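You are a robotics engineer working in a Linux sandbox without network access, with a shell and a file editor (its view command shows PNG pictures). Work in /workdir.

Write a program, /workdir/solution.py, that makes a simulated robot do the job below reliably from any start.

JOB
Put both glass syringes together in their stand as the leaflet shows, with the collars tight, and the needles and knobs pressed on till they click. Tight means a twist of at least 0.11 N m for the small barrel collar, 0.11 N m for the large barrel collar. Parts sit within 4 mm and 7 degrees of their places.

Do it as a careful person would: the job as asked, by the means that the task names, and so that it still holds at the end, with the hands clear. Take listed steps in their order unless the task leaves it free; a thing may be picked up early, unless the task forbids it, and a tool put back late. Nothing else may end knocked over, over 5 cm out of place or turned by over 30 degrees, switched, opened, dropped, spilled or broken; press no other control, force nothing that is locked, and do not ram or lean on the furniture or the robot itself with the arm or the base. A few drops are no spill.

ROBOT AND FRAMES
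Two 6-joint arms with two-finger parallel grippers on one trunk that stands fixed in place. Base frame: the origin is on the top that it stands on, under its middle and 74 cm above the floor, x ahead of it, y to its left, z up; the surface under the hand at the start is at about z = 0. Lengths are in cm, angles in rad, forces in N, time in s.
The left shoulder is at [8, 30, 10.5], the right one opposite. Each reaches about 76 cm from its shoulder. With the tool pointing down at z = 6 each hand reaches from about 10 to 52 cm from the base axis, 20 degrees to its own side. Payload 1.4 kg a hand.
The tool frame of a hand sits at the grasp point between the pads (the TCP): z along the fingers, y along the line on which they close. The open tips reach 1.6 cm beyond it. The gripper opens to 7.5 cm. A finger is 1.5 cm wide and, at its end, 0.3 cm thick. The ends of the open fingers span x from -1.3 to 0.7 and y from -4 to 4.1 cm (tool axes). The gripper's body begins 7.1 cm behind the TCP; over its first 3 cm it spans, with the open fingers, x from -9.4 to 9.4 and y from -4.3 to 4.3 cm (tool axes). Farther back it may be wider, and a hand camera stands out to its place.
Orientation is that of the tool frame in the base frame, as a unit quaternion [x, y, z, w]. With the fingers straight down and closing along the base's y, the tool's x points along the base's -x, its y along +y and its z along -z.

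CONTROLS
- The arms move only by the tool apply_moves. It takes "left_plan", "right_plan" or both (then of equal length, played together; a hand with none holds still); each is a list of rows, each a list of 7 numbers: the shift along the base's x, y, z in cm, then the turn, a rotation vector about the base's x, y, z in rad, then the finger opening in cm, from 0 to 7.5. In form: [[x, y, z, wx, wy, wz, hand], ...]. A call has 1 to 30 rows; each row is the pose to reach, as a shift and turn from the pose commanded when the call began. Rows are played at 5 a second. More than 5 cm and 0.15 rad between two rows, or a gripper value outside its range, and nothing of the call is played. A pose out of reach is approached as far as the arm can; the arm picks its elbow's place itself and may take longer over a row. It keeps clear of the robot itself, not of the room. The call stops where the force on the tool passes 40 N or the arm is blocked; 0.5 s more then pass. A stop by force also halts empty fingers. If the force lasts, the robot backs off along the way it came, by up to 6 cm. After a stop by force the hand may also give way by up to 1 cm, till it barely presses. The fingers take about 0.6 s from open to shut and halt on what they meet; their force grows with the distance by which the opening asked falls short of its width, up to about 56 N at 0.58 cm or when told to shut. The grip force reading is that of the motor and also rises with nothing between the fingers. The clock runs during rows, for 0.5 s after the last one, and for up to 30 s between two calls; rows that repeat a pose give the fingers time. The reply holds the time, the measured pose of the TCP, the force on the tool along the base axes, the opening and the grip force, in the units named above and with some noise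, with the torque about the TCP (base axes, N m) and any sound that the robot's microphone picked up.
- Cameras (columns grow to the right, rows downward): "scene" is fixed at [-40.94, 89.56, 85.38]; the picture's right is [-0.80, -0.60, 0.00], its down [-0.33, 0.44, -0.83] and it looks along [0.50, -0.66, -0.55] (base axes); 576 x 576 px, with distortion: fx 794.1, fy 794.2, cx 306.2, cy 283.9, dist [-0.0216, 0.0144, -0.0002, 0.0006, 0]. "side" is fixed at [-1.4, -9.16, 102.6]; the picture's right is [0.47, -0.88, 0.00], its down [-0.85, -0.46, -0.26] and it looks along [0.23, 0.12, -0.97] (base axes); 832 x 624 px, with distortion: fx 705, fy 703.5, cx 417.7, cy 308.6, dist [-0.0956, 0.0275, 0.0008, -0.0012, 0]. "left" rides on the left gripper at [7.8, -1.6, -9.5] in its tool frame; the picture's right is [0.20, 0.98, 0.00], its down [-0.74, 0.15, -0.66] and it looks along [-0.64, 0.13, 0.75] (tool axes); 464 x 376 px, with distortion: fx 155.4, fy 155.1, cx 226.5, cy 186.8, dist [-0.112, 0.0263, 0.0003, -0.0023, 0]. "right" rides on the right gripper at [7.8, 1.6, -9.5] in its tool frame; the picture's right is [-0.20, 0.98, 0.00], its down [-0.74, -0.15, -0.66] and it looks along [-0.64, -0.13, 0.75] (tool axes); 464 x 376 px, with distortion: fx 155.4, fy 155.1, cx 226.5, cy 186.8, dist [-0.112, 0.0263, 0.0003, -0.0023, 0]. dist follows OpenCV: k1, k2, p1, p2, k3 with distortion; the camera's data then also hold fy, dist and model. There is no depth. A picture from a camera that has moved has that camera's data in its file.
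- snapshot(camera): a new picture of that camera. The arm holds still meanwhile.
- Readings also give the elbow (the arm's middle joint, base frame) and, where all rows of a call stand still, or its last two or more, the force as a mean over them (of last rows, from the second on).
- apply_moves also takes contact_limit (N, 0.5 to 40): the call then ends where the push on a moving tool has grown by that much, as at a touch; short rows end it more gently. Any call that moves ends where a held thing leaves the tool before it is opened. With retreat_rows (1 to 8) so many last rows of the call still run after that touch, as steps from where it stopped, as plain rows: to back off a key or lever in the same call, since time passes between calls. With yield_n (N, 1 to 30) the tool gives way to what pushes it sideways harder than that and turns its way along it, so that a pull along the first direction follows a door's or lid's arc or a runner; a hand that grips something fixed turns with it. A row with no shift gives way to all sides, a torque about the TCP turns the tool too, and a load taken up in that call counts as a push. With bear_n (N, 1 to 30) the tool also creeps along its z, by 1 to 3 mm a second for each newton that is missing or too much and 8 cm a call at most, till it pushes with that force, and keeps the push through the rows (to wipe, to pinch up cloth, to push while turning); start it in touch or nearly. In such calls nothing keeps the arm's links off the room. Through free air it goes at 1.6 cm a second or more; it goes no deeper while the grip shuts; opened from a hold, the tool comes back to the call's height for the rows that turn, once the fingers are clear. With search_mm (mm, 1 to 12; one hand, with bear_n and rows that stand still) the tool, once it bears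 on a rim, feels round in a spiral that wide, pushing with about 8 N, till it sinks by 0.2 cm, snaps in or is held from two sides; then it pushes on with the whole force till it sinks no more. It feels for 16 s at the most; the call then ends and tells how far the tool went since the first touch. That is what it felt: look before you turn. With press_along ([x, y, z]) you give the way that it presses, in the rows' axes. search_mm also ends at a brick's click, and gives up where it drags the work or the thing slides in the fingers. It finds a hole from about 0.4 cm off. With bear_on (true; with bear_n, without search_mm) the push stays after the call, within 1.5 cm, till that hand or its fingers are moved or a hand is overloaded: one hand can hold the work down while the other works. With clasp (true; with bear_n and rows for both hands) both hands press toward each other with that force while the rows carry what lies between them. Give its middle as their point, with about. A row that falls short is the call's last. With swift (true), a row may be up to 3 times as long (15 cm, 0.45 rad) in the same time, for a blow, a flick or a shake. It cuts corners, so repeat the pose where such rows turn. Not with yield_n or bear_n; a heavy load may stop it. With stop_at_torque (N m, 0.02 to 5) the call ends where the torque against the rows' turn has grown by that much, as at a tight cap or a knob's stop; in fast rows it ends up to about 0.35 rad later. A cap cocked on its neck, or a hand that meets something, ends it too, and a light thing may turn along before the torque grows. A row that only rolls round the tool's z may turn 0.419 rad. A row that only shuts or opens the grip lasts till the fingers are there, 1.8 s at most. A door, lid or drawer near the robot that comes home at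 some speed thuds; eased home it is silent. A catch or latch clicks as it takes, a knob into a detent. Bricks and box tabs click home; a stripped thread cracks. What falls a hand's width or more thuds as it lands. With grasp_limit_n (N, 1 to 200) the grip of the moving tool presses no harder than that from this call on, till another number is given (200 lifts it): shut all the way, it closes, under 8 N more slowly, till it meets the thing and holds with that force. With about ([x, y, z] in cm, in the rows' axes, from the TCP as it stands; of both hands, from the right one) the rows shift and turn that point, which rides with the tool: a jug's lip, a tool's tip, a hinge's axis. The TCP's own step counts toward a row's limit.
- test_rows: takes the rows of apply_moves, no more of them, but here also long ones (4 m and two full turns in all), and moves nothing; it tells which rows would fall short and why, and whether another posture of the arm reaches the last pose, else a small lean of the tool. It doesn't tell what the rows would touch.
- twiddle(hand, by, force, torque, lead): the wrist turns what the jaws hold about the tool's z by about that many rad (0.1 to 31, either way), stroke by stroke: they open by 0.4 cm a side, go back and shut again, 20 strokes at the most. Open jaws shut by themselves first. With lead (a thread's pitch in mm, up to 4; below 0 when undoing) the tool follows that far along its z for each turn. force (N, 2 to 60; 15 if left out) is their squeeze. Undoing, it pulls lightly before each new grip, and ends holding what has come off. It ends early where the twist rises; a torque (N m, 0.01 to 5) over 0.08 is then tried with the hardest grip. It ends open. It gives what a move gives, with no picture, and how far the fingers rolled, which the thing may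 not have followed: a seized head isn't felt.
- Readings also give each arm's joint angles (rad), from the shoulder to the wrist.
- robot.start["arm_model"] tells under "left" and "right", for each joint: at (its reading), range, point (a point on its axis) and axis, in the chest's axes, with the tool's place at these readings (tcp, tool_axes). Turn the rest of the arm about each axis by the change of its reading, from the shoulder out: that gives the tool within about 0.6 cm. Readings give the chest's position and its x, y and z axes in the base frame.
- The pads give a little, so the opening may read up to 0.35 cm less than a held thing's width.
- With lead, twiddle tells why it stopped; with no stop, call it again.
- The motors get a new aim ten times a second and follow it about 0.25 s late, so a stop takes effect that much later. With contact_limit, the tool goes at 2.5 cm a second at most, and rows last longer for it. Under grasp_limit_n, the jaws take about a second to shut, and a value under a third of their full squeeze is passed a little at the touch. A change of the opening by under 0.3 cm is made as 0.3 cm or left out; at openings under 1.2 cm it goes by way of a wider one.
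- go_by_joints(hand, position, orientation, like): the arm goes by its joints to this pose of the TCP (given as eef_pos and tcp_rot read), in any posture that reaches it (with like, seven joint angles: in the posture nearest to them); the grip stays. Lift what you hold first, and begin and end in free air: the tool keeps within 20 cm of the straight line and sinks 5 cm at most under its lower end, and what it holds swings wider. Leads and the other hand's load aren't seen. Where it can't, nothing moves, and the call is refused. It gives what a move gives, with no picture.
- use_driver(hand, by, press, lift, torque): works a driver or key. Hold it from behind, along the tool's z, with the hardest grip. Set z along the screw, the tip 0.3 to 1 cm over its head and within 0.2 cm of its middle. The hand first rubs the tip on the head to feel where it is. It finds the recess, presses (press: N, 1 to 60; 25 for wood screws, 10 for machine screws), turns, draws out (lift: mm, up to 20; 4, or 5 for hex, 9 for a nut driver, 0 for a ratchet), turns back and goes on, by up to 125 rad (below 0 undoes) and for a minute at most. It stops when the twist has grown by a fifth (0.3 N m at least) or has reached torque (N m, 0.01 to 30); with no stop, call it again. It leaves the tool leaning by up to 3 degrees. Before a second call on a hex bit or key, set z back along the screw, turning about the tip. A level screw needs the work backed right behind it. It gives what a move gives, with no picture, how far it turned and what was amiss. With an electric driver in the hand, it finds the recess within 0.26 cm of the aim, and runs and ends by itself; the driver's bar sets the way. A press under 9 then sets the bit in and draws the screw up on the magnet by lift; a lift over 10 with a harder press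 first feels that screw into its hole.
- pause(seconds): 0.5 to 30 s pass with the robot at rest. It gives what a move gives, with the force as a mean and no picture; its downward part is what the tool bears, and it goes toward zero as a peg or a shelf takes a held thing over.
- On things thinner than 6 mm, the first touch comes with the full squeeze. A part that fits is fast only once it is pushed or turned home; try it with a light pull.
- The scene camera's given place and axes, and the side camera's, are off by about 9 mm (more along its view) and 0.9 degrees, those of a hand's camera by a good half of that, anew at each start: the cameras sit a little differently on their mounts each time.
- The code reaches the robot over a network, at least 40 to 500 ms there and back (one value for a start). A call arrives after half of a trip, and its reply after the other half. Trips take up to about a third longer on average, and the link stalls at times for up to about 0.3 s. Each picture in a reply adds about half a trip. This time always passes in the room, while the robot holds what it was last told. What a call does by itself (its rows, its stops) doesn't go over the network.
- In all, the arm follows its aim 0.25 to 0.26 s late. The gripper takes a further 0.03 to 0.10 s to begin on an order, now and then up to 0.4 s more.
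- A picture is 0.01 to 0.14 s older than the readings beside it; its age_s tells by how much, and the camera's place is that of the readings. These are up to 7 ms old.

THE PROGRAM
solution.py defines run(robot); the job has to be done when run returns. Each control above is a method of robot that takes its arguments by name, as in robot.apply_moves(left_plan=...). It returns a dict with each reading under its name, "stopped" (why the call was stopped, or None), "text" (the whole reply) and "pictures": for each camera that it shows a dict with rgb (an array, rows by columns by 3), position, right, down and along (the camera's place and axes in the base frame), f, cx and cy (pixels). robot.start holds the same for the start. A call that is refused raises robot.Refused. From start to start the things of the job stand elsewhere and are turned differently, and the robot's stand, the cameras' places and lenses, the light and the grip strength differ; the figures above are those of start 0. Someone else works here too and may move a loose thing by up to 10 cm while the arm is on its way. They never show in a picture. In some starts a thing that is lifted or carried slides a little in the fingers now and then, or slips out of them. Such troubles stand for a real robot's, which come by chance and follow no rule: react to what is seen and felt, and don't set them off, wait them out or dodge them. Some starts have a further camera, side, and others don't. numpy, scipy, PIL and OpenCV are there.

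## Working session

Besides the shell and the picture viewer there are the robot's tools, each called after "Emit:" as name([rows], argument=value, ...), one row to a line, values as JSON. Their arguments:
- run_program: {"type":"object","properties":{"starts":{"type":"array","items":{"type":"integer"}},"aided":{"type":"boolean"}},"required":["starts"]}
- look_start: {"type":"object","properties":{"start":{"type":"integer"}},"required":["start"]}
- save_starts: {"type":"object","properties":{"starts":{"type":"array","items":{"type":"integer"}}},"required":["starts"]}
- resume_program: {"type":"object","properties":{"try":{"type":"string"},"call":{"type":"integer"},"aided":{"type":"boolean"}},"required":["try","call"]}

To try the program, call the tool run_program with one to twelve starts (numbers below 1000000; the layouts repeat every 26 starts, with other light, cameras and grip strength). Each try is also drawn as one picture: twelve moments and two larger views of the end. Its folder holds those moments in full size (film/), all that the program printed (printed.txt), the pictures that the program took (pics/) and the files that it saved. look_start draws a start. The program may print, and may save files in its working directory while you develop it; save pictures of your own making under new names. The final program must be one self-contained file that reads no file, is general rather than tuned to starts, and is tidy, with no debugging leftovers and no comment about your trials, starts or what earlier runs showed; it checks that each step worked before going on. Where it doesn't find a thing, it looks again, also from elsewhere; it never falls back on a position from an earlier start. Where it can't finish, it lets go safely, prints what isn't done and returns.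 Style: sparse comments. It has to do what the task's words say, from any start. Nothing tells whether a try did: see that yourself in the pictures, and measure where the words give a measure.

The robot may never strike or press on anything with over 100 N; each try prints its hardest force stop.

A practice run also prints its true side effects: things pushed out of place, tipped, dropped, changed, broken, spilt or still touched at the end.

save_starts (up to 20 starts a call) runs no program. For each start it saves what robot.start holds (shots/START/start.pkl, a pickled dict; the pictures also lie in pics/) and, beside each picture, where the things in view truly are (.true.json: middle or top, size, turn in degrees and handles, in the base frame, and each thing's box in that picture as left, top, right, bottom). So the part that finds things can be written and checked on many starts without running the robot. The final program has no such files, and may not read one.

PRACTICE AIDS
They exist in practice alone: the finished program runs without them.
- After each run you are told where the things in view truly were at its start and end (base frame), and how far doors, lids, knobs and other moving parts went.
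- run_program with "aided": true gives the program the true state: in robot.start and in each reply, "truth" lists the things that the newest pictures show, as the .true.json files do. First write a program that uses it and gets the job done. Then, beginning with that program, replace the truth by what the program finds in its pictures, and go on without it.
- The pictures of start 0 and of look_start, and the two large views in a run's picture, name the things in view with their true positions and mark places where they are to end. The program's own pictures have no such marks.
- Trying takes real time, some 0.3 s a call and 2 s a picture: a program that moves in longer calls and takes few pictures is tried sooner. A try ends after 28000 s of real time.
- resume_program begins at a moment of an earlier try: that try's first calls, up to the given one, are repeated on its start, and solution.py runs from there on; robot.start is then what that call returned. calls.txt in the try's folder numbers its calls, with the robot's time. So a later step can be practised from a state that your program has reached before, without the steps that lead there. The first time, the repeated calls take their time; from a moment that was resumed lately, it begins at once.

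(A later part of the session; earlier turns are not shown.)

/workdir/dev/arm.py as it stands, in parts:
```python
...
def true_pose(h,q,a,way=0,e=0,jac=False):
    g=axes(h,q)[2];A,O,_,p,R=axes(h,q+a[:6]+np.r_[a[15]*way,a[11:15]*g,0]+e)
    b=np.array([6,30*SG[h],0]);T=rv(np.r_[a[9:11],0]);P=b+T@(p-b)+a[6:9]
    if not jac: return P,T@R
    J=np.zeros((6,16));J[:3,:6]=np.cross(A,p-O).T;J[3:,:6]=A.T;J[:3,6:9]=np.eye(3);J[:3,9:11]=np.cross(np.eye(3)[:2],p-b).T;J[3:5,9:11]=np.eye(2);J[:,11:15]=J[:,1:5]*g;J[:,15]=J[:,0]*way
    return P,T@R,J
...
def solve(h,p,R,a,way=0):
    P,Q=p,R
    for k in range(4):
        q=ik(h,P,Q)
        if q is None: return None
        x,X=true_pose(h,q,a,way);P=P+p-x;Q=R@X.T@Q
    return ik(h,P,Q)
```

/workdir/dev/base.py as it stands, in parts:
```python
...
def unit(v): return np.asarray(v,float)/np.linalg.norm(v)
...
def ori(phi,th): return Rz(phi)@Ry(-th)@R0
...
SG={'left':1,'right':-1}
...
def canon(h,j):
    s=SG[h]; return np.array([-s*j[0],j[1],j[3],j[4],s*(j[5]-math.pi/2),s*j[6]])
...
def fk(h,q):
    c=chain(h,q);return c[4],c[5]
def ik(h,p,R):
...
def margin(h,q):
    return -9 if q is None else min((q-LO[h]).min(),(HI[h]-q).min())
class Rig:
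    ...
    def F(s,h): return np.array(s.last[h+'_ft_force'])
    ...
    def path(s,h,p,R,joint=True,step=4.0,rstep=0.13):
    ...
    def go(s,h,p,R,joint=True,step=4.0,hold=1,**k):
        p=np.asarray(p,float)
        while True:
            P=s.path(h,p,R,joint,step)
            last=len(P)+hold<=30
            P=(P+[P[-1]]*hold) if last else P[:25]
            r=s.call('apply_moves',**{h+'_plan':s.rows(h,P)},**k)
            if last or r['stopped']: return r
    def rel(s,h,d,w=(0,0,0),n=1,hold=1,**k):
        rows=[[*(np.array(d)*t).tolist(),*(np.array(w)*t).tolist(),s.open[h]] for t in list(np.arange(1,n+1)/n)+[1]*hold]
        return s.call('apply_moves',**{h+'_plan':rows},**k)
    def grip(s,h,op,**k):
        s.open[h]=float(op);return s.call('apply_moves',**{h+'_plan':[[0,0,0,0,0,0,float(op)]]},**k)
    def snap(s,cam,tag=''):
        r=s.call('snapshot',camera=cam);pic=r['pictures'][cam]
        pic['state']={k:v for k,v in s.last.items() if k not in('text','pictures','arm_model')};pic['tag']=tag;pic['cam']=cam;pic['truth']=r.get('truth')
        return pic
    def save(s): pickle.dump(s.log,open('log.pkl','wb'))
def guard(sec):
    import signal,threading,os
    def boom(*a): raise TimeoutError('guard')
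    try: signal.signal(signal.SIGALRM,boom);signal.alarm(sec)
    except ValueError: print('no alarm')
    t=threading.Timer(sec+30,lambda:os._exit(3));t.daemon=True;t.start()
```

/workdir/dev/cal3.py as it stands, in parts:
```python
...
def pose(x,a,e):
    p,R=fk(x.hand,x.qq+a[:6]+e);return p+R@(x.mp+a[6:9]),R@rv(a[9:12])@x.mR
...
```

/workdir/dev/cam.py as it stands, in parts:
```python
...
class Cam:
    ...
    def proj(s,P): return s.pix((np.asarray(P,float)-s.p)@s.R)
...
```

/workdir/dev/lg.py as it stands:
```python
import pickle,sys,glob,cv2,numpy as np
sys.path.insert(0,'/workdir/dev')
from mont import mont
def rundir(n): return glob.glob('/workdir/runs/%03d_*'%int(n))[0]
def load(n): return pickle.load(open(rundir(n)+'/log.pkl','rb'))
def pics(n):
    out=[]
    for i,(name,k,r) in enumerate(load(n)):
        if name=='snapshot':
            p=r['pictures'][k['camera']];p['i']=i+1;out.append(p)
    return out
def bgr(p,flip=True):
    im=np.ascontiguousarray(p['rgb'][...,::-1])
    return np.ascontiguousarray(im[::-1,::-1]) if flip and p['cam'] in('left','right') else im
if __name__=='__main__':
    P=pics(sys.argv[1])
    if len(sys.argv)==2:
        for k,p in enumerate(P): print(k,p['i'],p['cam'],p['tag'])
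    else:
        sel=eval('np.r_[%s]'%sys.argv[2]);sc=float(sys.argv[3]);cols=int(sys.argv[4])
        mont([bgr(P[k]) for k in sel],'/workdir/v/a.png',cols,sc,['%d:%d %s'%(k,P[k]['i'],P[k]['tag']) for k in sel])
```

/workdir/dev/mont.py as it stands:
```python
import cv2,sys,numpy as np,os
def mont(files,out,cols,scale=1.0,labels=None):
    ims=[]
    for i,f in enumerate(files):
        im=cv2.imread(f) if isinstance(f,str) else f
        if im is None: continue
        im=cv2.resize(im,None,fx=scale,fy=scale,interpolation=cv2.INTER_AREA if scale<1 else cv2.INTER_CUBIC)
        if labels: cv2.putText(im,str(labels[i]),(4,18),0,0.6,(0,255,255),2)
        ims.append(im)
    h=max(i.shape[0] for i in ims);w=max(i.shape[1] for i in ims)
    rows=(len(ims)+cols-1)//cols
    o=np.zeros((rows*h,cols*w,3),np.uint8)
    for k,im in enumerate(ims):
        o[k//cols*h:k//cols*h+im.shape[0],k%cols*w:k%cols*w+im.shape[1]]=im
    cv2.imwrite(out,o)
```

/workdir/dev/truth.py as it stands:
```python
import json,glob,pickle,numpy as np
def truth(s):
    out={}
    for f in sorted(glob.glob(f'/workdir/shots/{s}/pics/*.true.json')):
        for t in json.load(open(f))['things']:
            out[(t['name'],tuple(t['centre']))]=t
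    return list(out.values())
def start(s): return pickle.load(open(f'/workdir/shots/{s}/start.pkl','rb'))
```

```bash
cd /workdir; cat > dev/xp.py <<'E'
from arm import *
from coll import *
from truth import truth as truth0
ARMS=pickle.load(open('/workdir/v/arms.pkl','rb'))
def az(h,p): return math.atan2(p[1]-30*SG[h],p[0]-6)
def V(*a): return np.array(a,float)
class X(Rig):
    def __init__(s,robot,st):
        s.way={h:0 for h in SG};s.known={};Rig.__init__(s,robot);s.a={h:ARMS[st,h] for h in SG};s.pq={h:s.q(h) for h in SG};s.T0=truth0(st)
        t=[t for t in s.T0 if 'stand' in t['name']][0];a=t['yaw']*D;s.ax=V(math.cos(a),math.sin(a),0);s.sl={k:V(*t['centre'][:2],0)+d*s.ax for k,d in(('small',-5),('large',5))}
    def at(s,name,i=0): return V(*[t for t in s.T0 if name in t['name']][i]['centre'][:2],0)
    def call(s,name,**k):
        r=Rig.call(s,name,**k)
        for h in SG: q=s.q(h);s.way[h]=np.clip(s.way[h]+(q[0]-s.pq[h][0])/(.11*D),-1,1);s.pq[h]=q
        return r
    def q(s,h):
        q=ik(h,*s.pose(h));return canon(h,s.last[h+'_joint angles']) if q is None else q
    def tp(s,h): return true_pose(h,s.q(h),s.a[h],s.way[h])
    def rd(s,h,p,R):
        q=solve(h,np.asarray(p,float),R,s.a[h]);assert margin(h,q)>0,(h,p,q)
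        return fk(h,solve(h,np.asarray(p,float),R,s.a[h],np.clip(s.way[h]+(q[0]-s.q(h)[0])/(.11*D),-1,1)))
    def mv(s,h,p,R=None,tol=9,joint=False,**k):
        R=s.tp(h)[1] if R is None else R
        for i in range(7):
            r=s.go(h,*s.rd(h,p,R),joint=joint,**k);e=s.tp(h)[0]-p
            if r['stopped'] or np.linalg.norm(e)<tol: break
        return r
    def say(s,h,tag,*names):
        p,R=s.tp(h);l=s.last
        print('[%d] %s: p %s tilt %.1f F %s T %s op %.2f gf %.0f %s'%(s.n,tag,p.round(2),math.degrees(math.acos(-R[2,2])),s.F(h),l[h+'_wrist_torque'],l[h+'_opening'],l[h+'_grasp_force'],l['stopped'] or ''),
          ' '.join('%s%s y%s t%s'%(t['name'][-9:],t['centre'],t.get('yaw'),t.get('tilt')) for n in names for t in (s.truth or []) if n in t['name']))
    def look(s,h,at,p_,d=13,th=45):
        # point the camera of h at `at` from heading p_
        R=ori(p_,th*D);s.mv(h,at-R@(V(7.8,-1.6*SG[h],-9.5)+d*unit(V(-.35,.13*SG[h],.93))),R,joint=True)
E
cat > solution.py <<'E'
import sys; sys.path.insert(0,'/workdir/dev')
from xp import *
def run(robot):
    guard(900);g=X(robot,4);L,Rt='left','right'
    try:
        g.mv(L,[34,25,24],ori(0,30*D),joint=True);g.mv(Rt,[32,-30,24],ori(0,30*D),joint=True)
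        g.mv(Rt,[22,-12,24],ori(60*D,40*D),joint=True)
        for k,top,ni in(('large',9.0,1),('small',7.8,0)):
            b=g.at(k+' syringe barrel');s=g.sl[k];n=g.at('syringe needle',ni);N=(k+' syringe barrel','needle','stand')
            R=ori(az(L,b),30*D);zg=top-1.6;g.grip(L,5)
            g.mv(L,b+Z*24,R,joint=True);g.mv(L,b+Z*(top+3),R,tol=.15);g.snap(L,'above');g.mv(L,b+Z*zg,R,tol=.08);g.say(L,'at',N[0]);g.snap(L,'at')
            g.grip(L,0,grasp_limit_n=30);g.say(L,'grip',N[0]);g.snap(L,'grip');zg=g.tp(L)[0][2]
            g.mv(L,b+Z*(zg+5),R,contact_limit=15);g.say(L,'lift',N[0]);g.mv(L,b+Z*21,R);g.snap(L,'held')
            R=ori(az(L,s),30*D);g.mv(L,s+Z*(zg+13),R,joint=True);g.mv(L,s+Z*(zg+12),R,tol=.05);g.snap(L,'over');g.snap(Rt,'over');g.say(L,'over %s'%s,*N)
            for z in(11.2,10.4,9.6,8.8,8.0,7.4):
                r=g.mv(L,s+Z*(zg+z),R,contact_limit=8);g.say(L,'down',N[0])
                if r['stopped']: break
            g.snap(L,'in');g.snap(Rt,'in');p=g.tp(L)[0]
            g.grip(L,5);g.say(L,'open',*N);g.snap(L,'open');g.snap(Rt,'open')
            g.grip(L,0,grasp_limit_n=200);g.say(L,'grip',N[0]);g.mv(L,s+Z*(zg+12.5),R,contact_limit=15);g.say(L,'out',*N)
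            R=ori(az(L,n),30*D);g.mv(L,n+Z*(zg+12.5),R,joint=True);g.mv(L,n+Z*(zg+7),R,tol=.05);g.snap(L,'needle');g.say(L,'needle %s'%n,N[0],'needle')
            g.mv(L,n+Z*(zg+5),R,contact_limit=6);g.say(L,'touch',N[0],'needle');g.snap(L,'touch')
            g.rel(L,[0,0,0],n=6,bear_n=25,press_along=[0,0,-1]);g.say(L,'press',N[0],'needle');g.snap(L,'press')
            g.mv(L,n+Z*(zg+11),R,contact_limit=15);g.say(L,'lift',N[0],'needle');g.mv(L,n+Z*(zg+18.5),R);g.snap(L,'held')
            R=ori(az(L,s),30*D);g.mv(L,s+Z*(zg+18.5),R,joint=True,tol=.05);g.snap(L,'over');g.snap(Rt,'over');g.say(L,'over %s'%s,*N)
            for z in(16,14,12,11,10,9,8,7.4):
                r=g.mv(L,s+Z*(zg+z),R,contact_limit=8);g.say(L,'down',N[0])
                if r['stopped']: break
            g.grip(L,5);g.say(L,'open',*N);g.mv(L,s+Z*24,R);g.snap(L,'done');g.snap(Rt,'done');g.say(L,'done',*N)
    finally: g.save()
E
timeout 100 python3 dev/mock.py solution.py 4 | tail -3 | cut -c1-200
```

```text
[106] open: p [33.33 -3.26 13.6 ] tilt 30.0 F [ 0.1 -0.3 -0.7] T [-0.01, 0.01, -0.04] op 5.00 gf 0  ge barrel[40.6, 21.0, 4.1] y-82.0 t180 ge needle[23.0, 24.3, 3.8] y-80.0 t180 ge needle[24.0, 18.4, 
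[109] done: p [33.3  -3.29 24.  ] tilt 30.0 F [ 0.1 -0.3 -0.7] T [-0.01, 0.01, -0.04] op 5.00 gf 0  ge barrel[40.6, 21.0, 4.1] y-82.0 t180 ge needle[23.0, 24.3, 3.8] y-80.0 t180 ge needle[24.0, 18.4, 
start 4 calls 73 rows 234 0.3s
```

Emit:
run_program(starts=[4], aided=true)

```text
start 4: the program ran to its end; ended at 156 s after 147 calls; force stops 0; side effects: none; picture: runs/009_start4/film.png
truly, at the start (base frame, cm): syringe stand middle [28.5, -1.9, 5.9], turned 164.0 degrees; small syringe barrel middle [40.6, 21.0, 4.1], turned -82.0 degrees; small syringe plunger middle [37.0, -16.5, 5.2], turned -84.0 degrees; large syringe barrel middle [42.0, 11.0, 4.7], turned -82.0 degrees; large syringe plunger middle [38.1, -26.4, 5.8], turned -84.0 degrees; capped syringe needle middle [23.0, 24.3, 3.8], turned -80.0 degrees; small barrel collar middle [26.0, -14.6, 0.7], turned -74.0 degrees; thumb knob middle [22.1, -46.8, 0.8], turned -51.0 degrees; capped syringe needle middle [24.0, 18.4, 3.8], turned -80.0 degrees; large barrel collar middle [26.5, -27.2, 0.7], turned -63.0 degrees; thumb knob middle [30.0, -20.8, 0.8], turned 32.0 degrees; plunger block middle [37.6, -21.4, 0.8], turned -84.0 degrees; barrel block middle [41.3, 16.0, 1.7], turned -82.0 degrees; needle block middle [23.5, 21.3, 2.2], turned -80.0 degrees; leaflet middle [61.9, -3.4, 13.3], turned -90.0 degrees
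truly, at the end (base frame, cm): syringe stand middle [28.5, -1.9, 5.9], turned 164.0 degrees; small syringe barrel middle [33.3, -3.3, 12.3], turned -114.0 degrees; small syringe plunger middle [37.0, -16.5, 5.2], turned -84.0 degrees; large syringe barrel middle [23.7, -0.5, 12.9], turned -112.0 degrees; large syringe plunger middle [38.1, -26.4, 5.8], turned -84.0 degrees; capped syringe needle middle [22.7, 25.7, 3.8], turned -103.0 degrees; small barrel collar middle [26.0, -14.6, 0.7], turned -74.0 degrees; thumb knob middle [22.1, -46.8, 0.8], turned -51.0 degrees; capped syringe needle middle [23.7, -0.7, 6.1], turned -109.0 degrees; large barrel collar middle [26.5, -27.2, 0.7], turned -63.0 degrees; thumb knob middle [30.0, -20.8, 0.8], turned 32.0 degrees; plunger block middle [37.6, -21.4, 0.8], turned -84.0 degrees; barrel block middle [41.2, 16.1, 1.7], turned -82.0 degrees; leaflet middle [61.9, -3.4, 13.3], turned -90.0 degrees; needle block middle [22.1, 22.8, 2.2], turned -103.0 degrees
 [ 0.8  1.8 -1.8] T [-0.03, 0.0, -0.01] op 1.89 gf 57  ge barrel[23.0, 24.3, 11.4] y-87.0 t179 ge needle[22.7, 25.8, 3.8] y-103.0 t180 ge needle[23.7, -0.7, 6.1] y-109.0 t176 dle block[22.1, 22.8, 2.2] y-103.0 t0
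[131] touch: p [22.96 24.3  11.21] tilt 29.5 F [ 0.5 -0.7  0.9] T [-0.01, 0.01, 0.03] op 1.89 gf 57  ge barrel[22.9, 24.4, 9.5] y-87.0 t178 ge needle[22.7, 25.8, 3.7] y-103.0 t180 ge needle[23.7, -0.7, 6.1] y-109.0 t176 dle block[22.1, 22.8, 2.2] y-103.0 t0
  [133] left hand out of reach, approached as far as the arm can: row 1 (row 1: the arm would meet the robot's body; short by 0.0 cm and 0.0 rad)
[133] press: p [22.94 24.29 10.94] tilt 29.5 F [0.4 0.9 0.8] T [0.02, 0.0, -0.04] op 1.89 gf 57  ge barrel[22.8, 24.3, 9.2] y-87.0 t178 ge needle[22.7, 25.7, 3.8] y-103.0 t180 ge needle[23.7, -0.7, 6.1] y-109.0 t176 dle block[22.1, 22.8, 2.2] y-103.0 t0
[135] lift: p [23.14 24.24 17.1 ] tilt 30.0 F [ 0.   0.3 -0.3] T [-0.04, 0.02, 0.0] op 1.89 gf 57  ge barrel[23.0, 24.3, 15.3] y-87.0 t179 ge needle[22.7, 25.7, 3.8] y-103.0 t180 ge needle[23.7, -0.7, 6.1] y-109.0 t176 dle block[22.1, 22.8, 2.2] y-103.0 t0
[142] over [33.306 -3.278  0.   ]: p [33.35 -3.27 24.69] tilt 29.8 F [-0.7  0.4 -1.2] T [-0.02, 0.0, 0.0] op 1.89 gf 57  ge barrel[33.3, -3.2, 22.9] y-119.0 t178 ge needle[22.7, 25.7, 3.8] y-103.0 t180 ge needle[23.7, -0.7, 6.1] y-109.0 t176 dle block[22.1, 22.8, 2.2] y-103.0 t0 nge stand[28.5, -1.9, 5.9] y164.0 t0
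  [143] stopped in row 1 (left hand): the force on the tool changed by as much as was asked; the commanded pose now lies on the row's line, as far along as the tool got
[143] down: p [33.37 -3.36 24.38] tilt 29.6 F [ 1.5 -0.5  2.1] T [0.05, 0.03, -0.02] op 1.89 gf 57 stopped in row 1 (left hand): the force on the tool changed by as much as was asked; the commanded pose now lies on the row's line, as far along as the tool got ge barrel[33.3, -3.3, 22.6] y-119.0 t178
[144] open: p [33.38 -3.43 24.35] tilt 29.8 F [ 1.5 -0.5  0.5] T [0.0, 0.01, 0.0] op 4.98 gf 0  ge barrel[33.3, -3.3, 12.3] y-114.0 t179 ge needle[22.7, 25.7, 3.8] y-103.0 t180 ge needle[23.7, -0.7, 6.1] y-109.0 t176 dle block[22.1, 22.8, 2.2] y-103.0 t0 nge stand[28.5, -1.9, 5.9] y164.0 t0
[147] done: p [33.34 -3.24 24.02] tilt 29.7 F [ 4.4 -3.9  3.2] T [0.01, 0.0, 0.08] op 4.98 gf 0  ge barrel[33.3, -3.3, 12.3] y-114.0 t180 ge needle[22.7, 25.7, 3.8] y-103.0 t180 ge needle[23.7, -0.7, 6.1] y-109.0 t176 dle block[22.1, 22.8, 2.2] y-103.0 t0 nge stand[28.5, -1.9, 5.9] y164.0 t0
```

```bash
cd /workdir; sed -e 's/; the commanded pose now lies on the row.s line, as far along as the tool got//; s/the force on the tool changed by as much as was asked/CONTACT/' runs/009_start4/printed.txt | cut -c1-290 | head -48; python3 dev/lg.py 9 | tr '\n' ';'
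```

```text
[15] at: p [42.03 11.06  7.4 ] tilt 29.7 F [ 3.3 -0.9  0.6] T [-0.02, 0.08, 0.0] op 5.01 gf 0  ge barrel[42.0, 11.0, 4.7] y-82.0 t180
[17] grip: p [41.98 11.    7.34] tilt 29.8 F [0.1 0.1 0.6] T [0.06, -0.05, 0.02] op 2.31 gf 27  ge barrel[42.0, 11.1, 4.7] y-81.0 t180
[19] lift: p [41.93 11.09 11.79] tilt 29.1 F [ 0.2 -0.2 -1. ] T [-0.03, 0.0, 0.01] op 2.31 gf 28  ge barrel[41.8, 11.2, 9.2] y-81.0 t179
[31] over [23.694 -0.522  0.   ]: p [23.74 -0.59 19.29] tilt 30.0 F [ 0.1 -1.  -0.2] T [0.02, 0.0, -0.03] op 2.31 gf 28  ge barrel[23.7, -0.6, 16.6] y-113.0 t179 ge needle[23.0, 24.3, 3.8] y-80.0 t180 ge needle[24.0, 18.4, 3.8] y-80.0 t180 dle block[23.5, 21.3, 2.2] y-80.0 t0 nge stand[28.
[32] down: p [23.71 -0.52 18.34] tilt 29.3 F [-0.2 -0.6  0.1] T [0.05, 0.02, 0.0] op 2.31 gf 28  ge barrel[23.6, -0.5, 15.7] y-113.0 t179
[33] down: p [23.67 -0.56 17.61] tilt 30.1 F [-0.1 -0.4  0.2] T [0.0, 0.0, 0.0] op 2.31 gf 28  ge barrel[23.6, -0.5, 14.9] y-112.0 t179
[34] down: p [23.67 -0.45 17.25] tilt 30.5 F [0.6 0.1 0.4] T [0.02, 0.02, -0.01] op 2.31 gf 28  ge barrel[23.6, -0.5, 14.5] y-112.0 t179
[35] down: p [23.7  -0.45 16.15] tilt 30.2 F [-0.1 -0.9 -0.5] T [0.06, 0.0, 0.01] op 2.31 gf 27  ge barrel[23.6, -0.4, 13.4] y-112.0 t180
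[36] down: p [23.78 -0.57 15.57] tilt 30.2 F [-0.3 -0.2  2.3] T [0.04, 0.04, 0.02] op 2.31 gf 27  ge barrel[23.7, -0.5, 12.9] y-113.0 t180
  [37] stopped in row 2 (left hand): CONTACT
[37] down: p [23.72 -0.58 15.57] tilt 30.9 F [ 0.7  0.  -0.8] T [-0.01, 0.02, -0.02] op 2.31 gf 27 stopped in row 2 (left hand): CONTACT ge barrel[23.7, -0.5, 12.9] y-112.0 t180
[40] open: p [23.72 -0.58 15.57] tilt 30.9 F [0.9 0.9 0.6] T [-0.01, 0.0, -0.03] op 5.01 gf 0  ge barrel[23.7, -0.5, 12.9] y-112.0 t180 ge needle[23.0, 24.3, 3.8] y-80.0 t180 ge needle[24.0, 18.4, 3.8] y-80.0 t180 dle block[23.5, 21.3, 2.2] y-80.0 t0 nge stand[28.5, -1.9, 5.9] y164.0 t0
[43] grip: p [23.72 -0.58 15.57] tilt 30.9 F [-0.2  0.7  0.8] T [0.03, 0.01, -0.02] op 2.31 gf 57  ge barrel[23.7, -0.5, 12.9] y-112.0 t180
[44] out: p [23.52 -0.4  19.65] tilt 29.7 F [-1.4  4.  -3.5] T [-0.06, 0.01, -0.07] op 2.28 gf 57  ge barrel[23.5, -0.3, 17.0] y-112.0 t179 ge needle[23.0, 24.3, 3.8] y-80.0 t180 ge needle[24.0, 18.4, 3.8] y-80.0 t180 dle block[23.5, 21.3, 2.2] y-80.0 t0 nge stand[28.5, -1.9, 5.9] y164.0 t
[53] needle [24.  18.4  0. ]: p [23.99 18.41 14.41] tilt 30.3 F [ 1.4 -0.4 -0.2] T [-0.05, 0.05, -0.04] op 2.31 gf 57  ge barrel[23.9, 18.5, 11.8] y-85.0 t179 ge needle[23.0, 24.3, 3.8] y-80.0 t180 ge needle[24.0, 18.4, 3.8] y-80.0 t180 dle block[23.5, 21.3, 2.2] y-80.0 t0
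  [54] stopped in row 1 (left hand): CONTACT
[54] touch: p [24.04 18.38 13.75] tilt 30.3 F [-2.2  0.5 -1.9] T [0.04, -0.01, 0.04] op 2.31 gf 57 stopped in row 1 (left hand): CONTACT ge barrel[24.0, 18.4, 11.1] y-85.0 t180 ge needle[23.0, 24.3, 3.8] y-80.0 t180 ge needle[24.0, 18.4, 3.7] y-82.0 t178 dle block[23.5, 21.3, 2.2] y-80.0 t
  [56] heard: snap
[56] press: p [25.78 17.28 12.85] tilt 37.4 F [-1.6  2.4 11.7] T [0.03, 0.18, -0.03] op 2.31 gf 58  ge barrel[25.9, 17.2, 10.5] y-85.0 t176 ge needle[24.8, 23.0, 3.8] y-78.0 t180 ge needle[26.1, 17.0, 3.7] y-81.0 t179 dle block[25.4, 20.0, 2.2] y-78.0 t0
[58] lift: p [22.61 19.42 15.55] tilt 23.6 F [-0.3 -0.2 -1.7] T [-0.05, -0.07, 0.0] op 2.31 gf 57  ge barrel[22.2, 19.7, 12.9] y-85.0 t169 ge needle[22.7, 25.8, 3.8] y-103.0 t180 ge needle[21.4, 20.0, 6.2] y-82.0 t177 dle block[22.1, 22.8, 2.2] y-103.0 t0
[67] over [23.694 -0.522  0.   ]: p [23.7  -0.55 25.82] tilt 30.0 F [ 0.6 -1.5  0.5] T [0.0, -0.03, 0.02] op 2.31 gf 57  ge barrel[23.6, -0.4, 23.2] y-112.0 t175 ge needle[22.7, 25.8, 3.8] y-103.0 t180 ge needle[23.4, -0.2, 16.4] y-109.0 t178 dle block[22.1, 22.8, 2.2] y-103.0 t0 nge stand
[68] down: p [23.65 -0.43 23.28] tilt 29.7 F [ 0.  -0.7  0.6] T [0.02, -0.01, 0.03] op 2.31 gf 57  ge barrel[23.5, -0.2, 20.6] y-112.0 t175
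[69] down: p [23.75 -0.53 21.52] tilt 29.9 F [ 0.4 -1.2  1.1] T [0.04, 0.03, -0.04] op 2.31 gf 57  ge barrel[23.6, -0.4, 18.9] y-112.0 t175
[70] down: p [23.75 -0.54 19.3 ] tilt 30.3 F [ 0.6 -1.6  1. ] T [0.03, 0.0, 0.01] op 2.31 gf 57  ge barrel[23.6, -0.4, 16.6] y-112.0 t176
[71] down: p [23.75 -0.56 18.35] tilt 30.5 F [-0.1 -1.9  0.2] T [-0.02, 0.01, 0.0] op 2.31 gf 57  ge barrel[23.6, -0.4, 15.7] y-112.0 t176
[72] down: p [23.76 -0.62 17.59] tilt 30.5 F [-0.3 -0.7 -0.1] T [0.02, 0.01, -0.03] op 2.31 gf 56  ge barrel[23.6, -0.5, 14.9] y-112.0 t176
[73] down: p [23.84 -0.73 16.5 ] tilt 30.7 F [ 0.8 -1.5  1.1] T [-0.04, -0.02, -0.01] op 2.31 gf 57  ge barrel[23.7, -0.6, 13.8] y-112.0 t176
[74] down: p [23.79 -0.71 15.61] tilt 31.1 F [-0.1  0.7  1.8] T [-0.05, 0.0, -0.04] op 2.31 gf 57  ge barrel[23.7, -0.6, 13.0] y-112.0 t177
[75] down: p [23.78 -0.7  15.58] tilt 31.4 F [-0.4 -1.   5. ] T [0.0, -0.03, 0.04] op 2.31 gf 57  ge barrel[23.7, -0.6, 13.0] y-112.0 t177
[76] open: p [23.6  -0.34 14.96] tilt 29.5 F [ 0.4 -1.7  2.4] T [-0.03, -0.06, 0.06] op 5.01 gf 0  ge barrel[23.6, -0.5, 12.9] y-112.0 t179 ge needle[22.7, 25.8, 3.8] y-103.0 t180 ge needle[23.8, -0.7, 6.1] y-109.0 t175 dle block[22.1, 22.8, 2.2] y-103.0 t0 nge stand[28.5, -1.9, 5.9] y164.
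[79] done: p [23.27  0.06 23.06] tilt 28.0 F [ 0.1  2.  -0.8] T [0.02, -0.02, 0.03] op 5.01 gf 0  ge barrel[23.7, -0.5, 12.9] y-112.0 t180 ge needle[22.7, 25.8, 3.8] y-103.0 t180 ge needle[23.7, -0.7, 6.1] y-109.0 t175 dle block[22.1, 22.8, 2.2] y-103.0 t0 nge stand[28.5, -1.9, 5.9] y164.0
[92] at: p [40.6  20.98  6.16] tilt 29.8 F [0.5 0.2 0.2] T [0.01, 0.02, 0.03] op 5.01 gf 0  ge barrel[40.6, 21.0, 4.1] y-83.0 t180
[94] grip: p [40.61 20.91  6.19] tilt 30.0 F [ 1.9 -0.5  0.4] T [-0.03, 0.06, -0.01] op 1.89 gf 27  ge barrel[40.7, 21.0, 4.1] y-82.0 t180
[96] lift: p [40.54 20.96 10.74] tilt 29.6 F [-2.1  0.6 -1.5] T [-0.01, -0.02, 0.03] op 1.89 gf 27  ge barrel[40.6, 21.0, 8.7] y-82.0 t180
[108] over [33.306 -3.278  0.   ]: p [33.34 -3.29 18.38] tilt 30.1 F [ 1.  -0.6  0.5] T [0.02, 0.0, 0.01] op 1.89 gf 27  ge barrel[33.4, -3.3, 16.2] y-117.0 t180 ge needle[22.7, 25.8, 3.8] y-103.0 t180 ge needle[23.7, -0.7, 6.1] y-109.0 t175 dle block[22.1, 22.8, 2.2] y-103.0 t0 nge stand[
[109] down: p [33.33 -3.24 17.1 ] tilt 29.6 F [ 0.9 -1.6  0.4] T [0.03, -0.03, -0.01] op 1.89 gf 27  ge barrel[33.4, -3.3, 14.9] y-117.0 t180
[110] down: p [33.33 -3.27 16.73] tilt 29.9 F [ 1.2 -1.8  0.3] T [0.0, 0.0, 0.02] op 1.89 gf 27  ge barrel[33.4, -3.3, 14.6] y-117.0 t180
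[111] down: p [33.23 -3.28 16.05] tilt 30.1 F [ 3.2 -2.9  1.1] T [0.05, 0.01, -0.06] op 1.89 gf 27  ge barrel[33.3, -3.3, 13.8] y-117.0 t180
[112] down: p [33.28 -3.27 14.76] tilt 30.0 F [ 1.7 -1.2 -0.2] T [0.03, 0.02, 0.01] op 1.89 gf 28  ge barrel[33.3, -3.3, 12.6] y-117.0 t180
[113] down: p [33.27 -3.26 14.45] tilt 30.0 F [ 1.1 -1.8  2. ] T [0.05, 0.06, 0.03] op 1.89 gf 27  ge barrel[33.4, -3.3, 12.3] y-117.0 t180
[114] down: p [33.21 -3.26 14.42] tilt 31.0 F [-1.5  0.4  3.6] T [0.07, 0.05, -0.01] op 1.89 gf 27  ge barrel[33.3, -3.3, 12.3] y-118.0 t179
[117] open: p [33.24 -3.27 14.04] tilt 31.1 F [0.6 0.3 0.4] T [0.03, 0.0, -0.05] op 4.98 gf 0  ge barrel[33.3, -3.3, 12.3] y-118.0 t180 ge needle[22.7, 25.8, 3.8] y-103.0 t180 ge needle[23.7, -0.7, 6.1] y-109.0 t176 dle block[22.1, 22.8, 2.2] y-103.0 t0 nge stand[28.5, -1.9, 5.9] y164.0 t0
[120] grip: p [33.33 -3.4  14.08] tilt 31.2 F [-1.4  0.5  0.3] T [0.03, -0.01, 0.03] op 1.89 gf 57  ge barrel[33.3, -3.3, 12.3] y-118.0 t180
[121] out: p [33.28 -3.24 18.29] tilt 29.3 F [-1.8  1.3 -0.9] T [0.0, -0.02, 0.01] op 1.89 gf 57  ge barrel[33.3, -3.1, 16.5] y-119.0 t178 ge needle[22.7, 25.8, 3.8] y-103.0 t180 ge needle[23.7, -0.7, 6.1] y-109.0 t176 dle block[22.1, 22.8, 2.2] y-103.0 t0 nge stand[28.5, -1.9, 5.9] y164.0
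[130] needle [23.  24.3  0. ]: p [23.08 24.28 13.2 ] tilt 30.0 F [ 0.8  1.8 -1.8] T [-0.03, 0.0, -0.01] op 1.89 gf 57  ge barrel[23.0, 24.3, 11.4] y-87.0 t179 ge needle[22.7, 25.8, 3.8] y-103.0 t180 ge needle[23.7, -0.7, 6.1] y-109.0 t176 dle block[22.1, 22.8, 2.2] y-103.0 t0
[131] touch: p [22.96 24.3  11.21] tilt 29.5 F [ 0.5 -0.7  0.9] T [-0.01, 0.01, 0.03] op 1.89 gf 57  ge barrel[22.9, 24.4, 9.5] y-87.0 t178 ge needle[22.7, 25.8, 3.7] y-103.0 t180 ge needle[23.7, -0.7, 6.1] y-109.0 t176 dle block[22.1, 22.8, 2.2] y-103.0 t0
  [133] left hand out of reach, approached as far as the arm can: row 1 (row 1: the arm would meet the robot's body; short by 0.0 cm and 0.0 rad)
[133] press: p [22.94 24.29 10.94] tilt 29.5 F [0.4 0.9 0.8] T [0.02, 0.0, -0.04] op 1.89 gf 57  ge barrel[22.8, 24.3, 9.2] y-87.0 t178 ge needle[22.7, 25.7, 3.8] y-103.0 t180 ge needle[23.7, -0.7, 6.1] y-109.0 t176 dle block[22.1, 22.8, 2.2] y-103.0 t0
0 10 left above;1 16 left at;2 18 left grip;3 21 left held;4 30 left over;5 31 right over;6 38 left in;7 39 right in;8 41 left open;9 42 right open;10 53 left needle;11 55 left touch;12 57 left press;13 60 left held;14 66 left over;15 67 right over;16 78 left done;17 79 right done;18 86 left above;19 93 left at;20 95 left grip;21 98 left held;22 107 left over;23 108 right over;24 115 left in;25 116 right in;26 118 left open;27 119 right open;28 130 left needle;29 132 left touch;30 134 left press;31 137 left held;32 141 left over;33 142 right over;34 146 left done;35 147 right done;
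```

```bash
cd /workdir; cat > dev/vw.py <<'E'
# usage: vw.py RUN sel cols scale [half] : crop round the TCP (own hand) or round the other hand's TCP
import sys;sys.path.insert(0,'/workdir/dev')
from lg import *
from cam import Cam
P=pics(sys.argv[1]);sel=eval('np.r_[%s]'%sys.argv[2]);cols=int(sys.argv[3]);sc=float(sys.argv[4]);hf=int(sys.argv[5]) if len(sys.argv)>5 else 70;act=sys.argv[6] if len(sys.argv)>6 else 'left';dz=float(sys.argv[7]) if len(sys.argv)>7 else -3
ims=[]
for k in sel:
    p=P[k];c=Cam(p);u=c.proj(np.array(p['state'][act+'_eef_pos'])+[0,0,dz]);im=cv2.getRectSubPix(np.ascontiguousarray(p['rgb'][...,::-1]),(2*hf,2*hf),(float(round(u[0]))+.5,float(round(u[1]))+.5))
    im=(255*(im/255.)**.8).astype(np.uint8);ims.append(np.ascontiguousarray(im[::-1,::-1]) if p['cam'] in('left','right') else im)
mont(ims,'/workdir/v/a.png',cols,sc,['%d:%d %s %s'%(k,P[k]['i'],P[k]['cam'][0],P[k]['tag']) for k in sel])
E
python3 dev/vw.py 9 "0,1,3,4,5,6,8,9,10,11,14,15" 4 3.2 72
```

```text
(no output)
```

View /workdir/v/a.png

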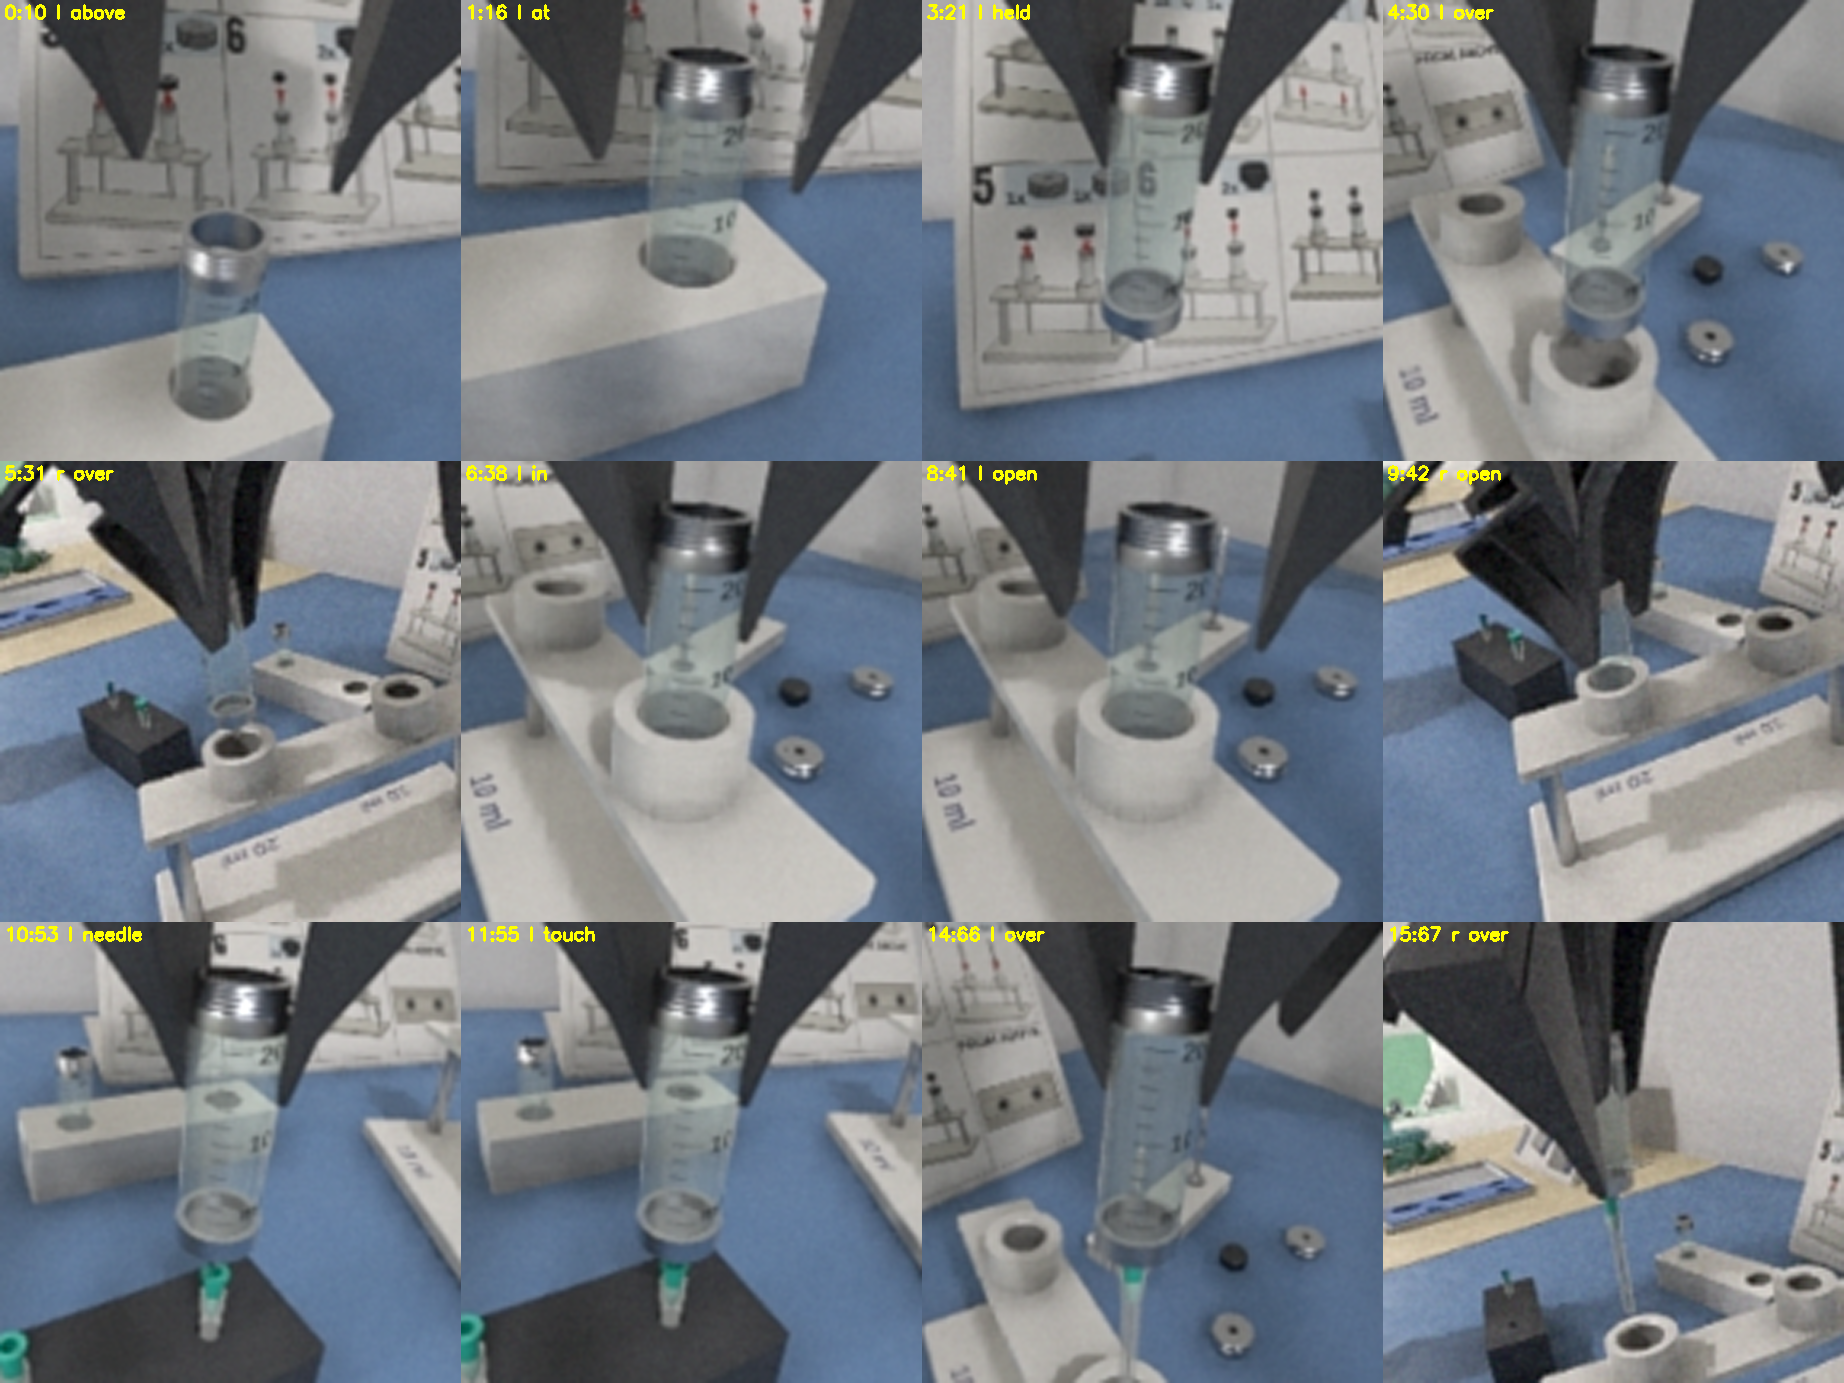

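```bash
cd /workdir; python3 - <<'E'
import sys;sys.path.insert(0,'/workdir/dev')
from lg import *
L=load(9)
for i in (55,53):
    print({k:v for k,v in L[i][2].items() if k not in('truth','pictures') and not k.startswith('right')})
print(L[55][2]['truth'][0])
E
sed -n 50,60p runs/009_start4/calls.txt | cut -c1-250
```

```text
{'stopped': None, 't': 61.2, 'left_eef_pos': [26.27, 17.83, 12.21], 'left_tcp_rot': [0.28, 0.912, -0.071, 0.29], 'left_ft_force': [-1.6, 2.4, 11.7], 'left_mean force': [-1.51, 0.96, 11.15], 'left_wrist_torque': [0.03, 0.18, -0.03], 'left_opening': 2.31, 'left_grasp_force': 57.8, 'left_joint angles': [0.555, -0.543, 0.0, 2.3, 0.777, 1.581, -0.044], 'left_elbow': [-3.9, 36.1, 33.08], "left joints allow a turn about the tool's z of": [2.094, -2.269], 'chest position': [-0.0, -0.01, 10.49], 'chest axes': [[1.0, 0.0, 0.0001], [0.0, 1.0, 0.0001], [-0.0001, -0.0001, 1.0]], 'heard': 'snap'}
{'stopped': "stopped in row 1 (left hand): the force on the tool changed by as much as was asked; the commanded pose now lies on the row's line, as far along as the tool got", 't': 58.9, 'left_eef_pos': [24.51, 19.02, 13.23], 'left_tcp_rot': [0.284, 0.928, -0.056, 0.232], 'left_ft_force': [-2.2, 0.5, -1.9], 'left_wrist_torque': [0.04, -0.01, 0.04], 'left_opening': 2.31, 'left_grasp_force': 56.8, 'left_joint angles': [0.55, -0.506, 0.0, 2.201, 0.965, 1.578, -0.045], 'left_elbow': [-3.21, 35.7, 33.6], "left joints allow a turn about the tool's z of": [2.094, -2.269], 'chest position': [-0.0, -0.01, 10.49], 'chest axes': [[1.0, 0.0, 0.0], [0.0, 1.0, 0.0], [0.0, 0.0, 1.0]], 'stopped in row 1 (left hand)': "the force on the tool changed by as much as was asked; the commanded pose now lies on the row's line, as far along as the tool got"}
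{'name': 'syringe stand', 'centre': [28.5, -1.9, 5.9], 'size': [22.0, 10.0, 11.8], 'yaw': 164.0, 'tilt': 0, 'foot_top_z': [0.0, 11.8]}
50 55.3 s apply_moves
51 56.3 s apply_moves
52 57.3 s apply_moves
53 57.4 s snapshot
54 58.9 s apply_moves
55 59.0 s snapshot
56 61.2 s apply_moves
57 61.3 s snapshot
58 64.6 s apply_moves
59 66.0 s apply_moves
60 66.1 s snapshot
```

```bash
cd /workdir; cat > solution.py <<'E'
import sys; sys.path.insert(0,'/workdir/dev')
from xp import *
def run(robot):
    guard(900);g=X(robot,4);L,Rt='left','right'
    try:
        g.open[L]=5;s=g.sl['large']
        g.mv(L,[25,12,22],ori(-60*D,45*D),joint=True)
        g.mv(Rt,[24,-36,15],ori(-10*D,30*D),joint=True);g.grip(Rt,0)
        g.mv(Rt,[30,-36,2.2],ori(-10*D,30*D),tol=.1);g.say(Rt,'free')
        for d in [(0,0,-.4)]*7+[(.4,0,0),(-.4,0,0),(-.4,0,0),(.4,0,0),(0,.4,0),(0,-.4,0),(0,-.4,0),(0,.4,0)]+[(0,0,.4)]*7:
            g.rel(Rt,d,hold=3);g.say(Rt,'push %s %s'%(d,g.last.get('right_mean force')))
        k='large';top=11.0;b=g.at(k+' syringe plunger');N=(k+' syringe plunger',k+' syringe barrel')
        R=ori(az(Rt,b),33*D);zg=top-1.0;g.mv(Rt,[30,-34,16],R);g.grip(Rt,4)
        g.mv(Rt,b+Z*(top+3),R,tol=.15,joint=True);g.snap(Rt,'above');g.mv(Rt,b+Z*zg,R,tol=.06);g.snap(Rt,'at');g.say(Rt,'at',N[0])
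        g.grip(Rt,0);g.say(Rt,'grip',N[0]);g.mv(Rt,b+Z*(zg+4),R);g.say(Rt,'lift',N[0]);g.mv(Rt,b+Z*(zg+18),R);g.snap(Rt,'held')
        R=ori(az(Rt,s),33*D);g.mv(Rt,s+Z*(zg+18),R,joint=True);g.mv(Rt,s+Z*(zg+17.2),R,tol=.05);g.snap(Rt,'over');g.snap(L,'over');g.say(Rt,'over %s'%s,*N)
        for z in(16.5,16,15.5,15,14,13,12,11,10.3,9.7,9.2,8.8):
            g.mv(Rt,s+Z*(zg+z),R);g.say(Rt,'down',*N)
            if g.tp(Rt)[0][2]>zg+z+.9: break
        g.snap(Rt,'in');g.snap(L,'in');g.grip(Rt,4);g.say(Rt,'open',*N);g.mv(Rt,s+Z*25,R);g.snap(Rt,'done');g.say(Rt,'done',*N)
        b=g.at(k+' barrel collar');N=(k+' barrel collar',k+' syringe')
        R=ori(az(Rt,b),25*D);g.mv(Rt,b+Z*22,R,joint=True);g.grip(Rt,5.5);g.mv(Rt,b+Z*5,R,tol=.15);g.snap(Rt,'above')
        o=-R[:,2]*.95;g.mv(Rt,b+Z*.85+o,R,tol=.08);g.snap(Rt,'at');g.say(Rt,'at',N[0]);g.grip(Rt,0,grasp_limit_n=40);g.say(Rt,'grip',N[0])
        g.mv(Rt,b+Z*23,R);g.snap(Rt,'held');g.say(Rt,'held',N[0]);a0=az(Rt,s)
        def at(z,a,**k):
            R=ori(a0+a*D,25*D);return g.mv(Rt,s+Z*(z+.85)-R[:,2]*.95,R,**k)
        at(22,30,joint=True);at(21,30,tol=.05);g.snap(Rt,'over');g.snap(L,'over');g.say(Rt,'over',*N)
        for z in(20,19,18,17.4,17,16.6): at(z,30,tol=.2 if z>17 else 9);g.say(Rt,'down',*N)
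        g.snap(Rt,'on');g.snap(L,'on')
    finally: g.save()
E
timeout 100 python3 dev/mock.py solution.py 4 | tail -2 | cut -c1-200; sed -n 143,147p runs/009_start4/calls.txt
```

```text
[76] down: p [23.71 -0.94 18.31] tilt 25.0 F [ 1.1 -0.7 -1.2] T [-0.01, -0.01, 0.01] op 0.00 gf 0  el collar[26.5, -27.2, 0.7] y-63.0 t180 ge barrel[42.0, 11.0, 4.7] y-82.0 t180 e plunger[38.1, -26.4,
start 4 calls 63 rows 229 0.2s
143 153.2 s apply_moves
144 154.2 s apply_moves
145 155.2 s apply_moves
146 155.3 s snapshot
147 155.5 s snapshot
```

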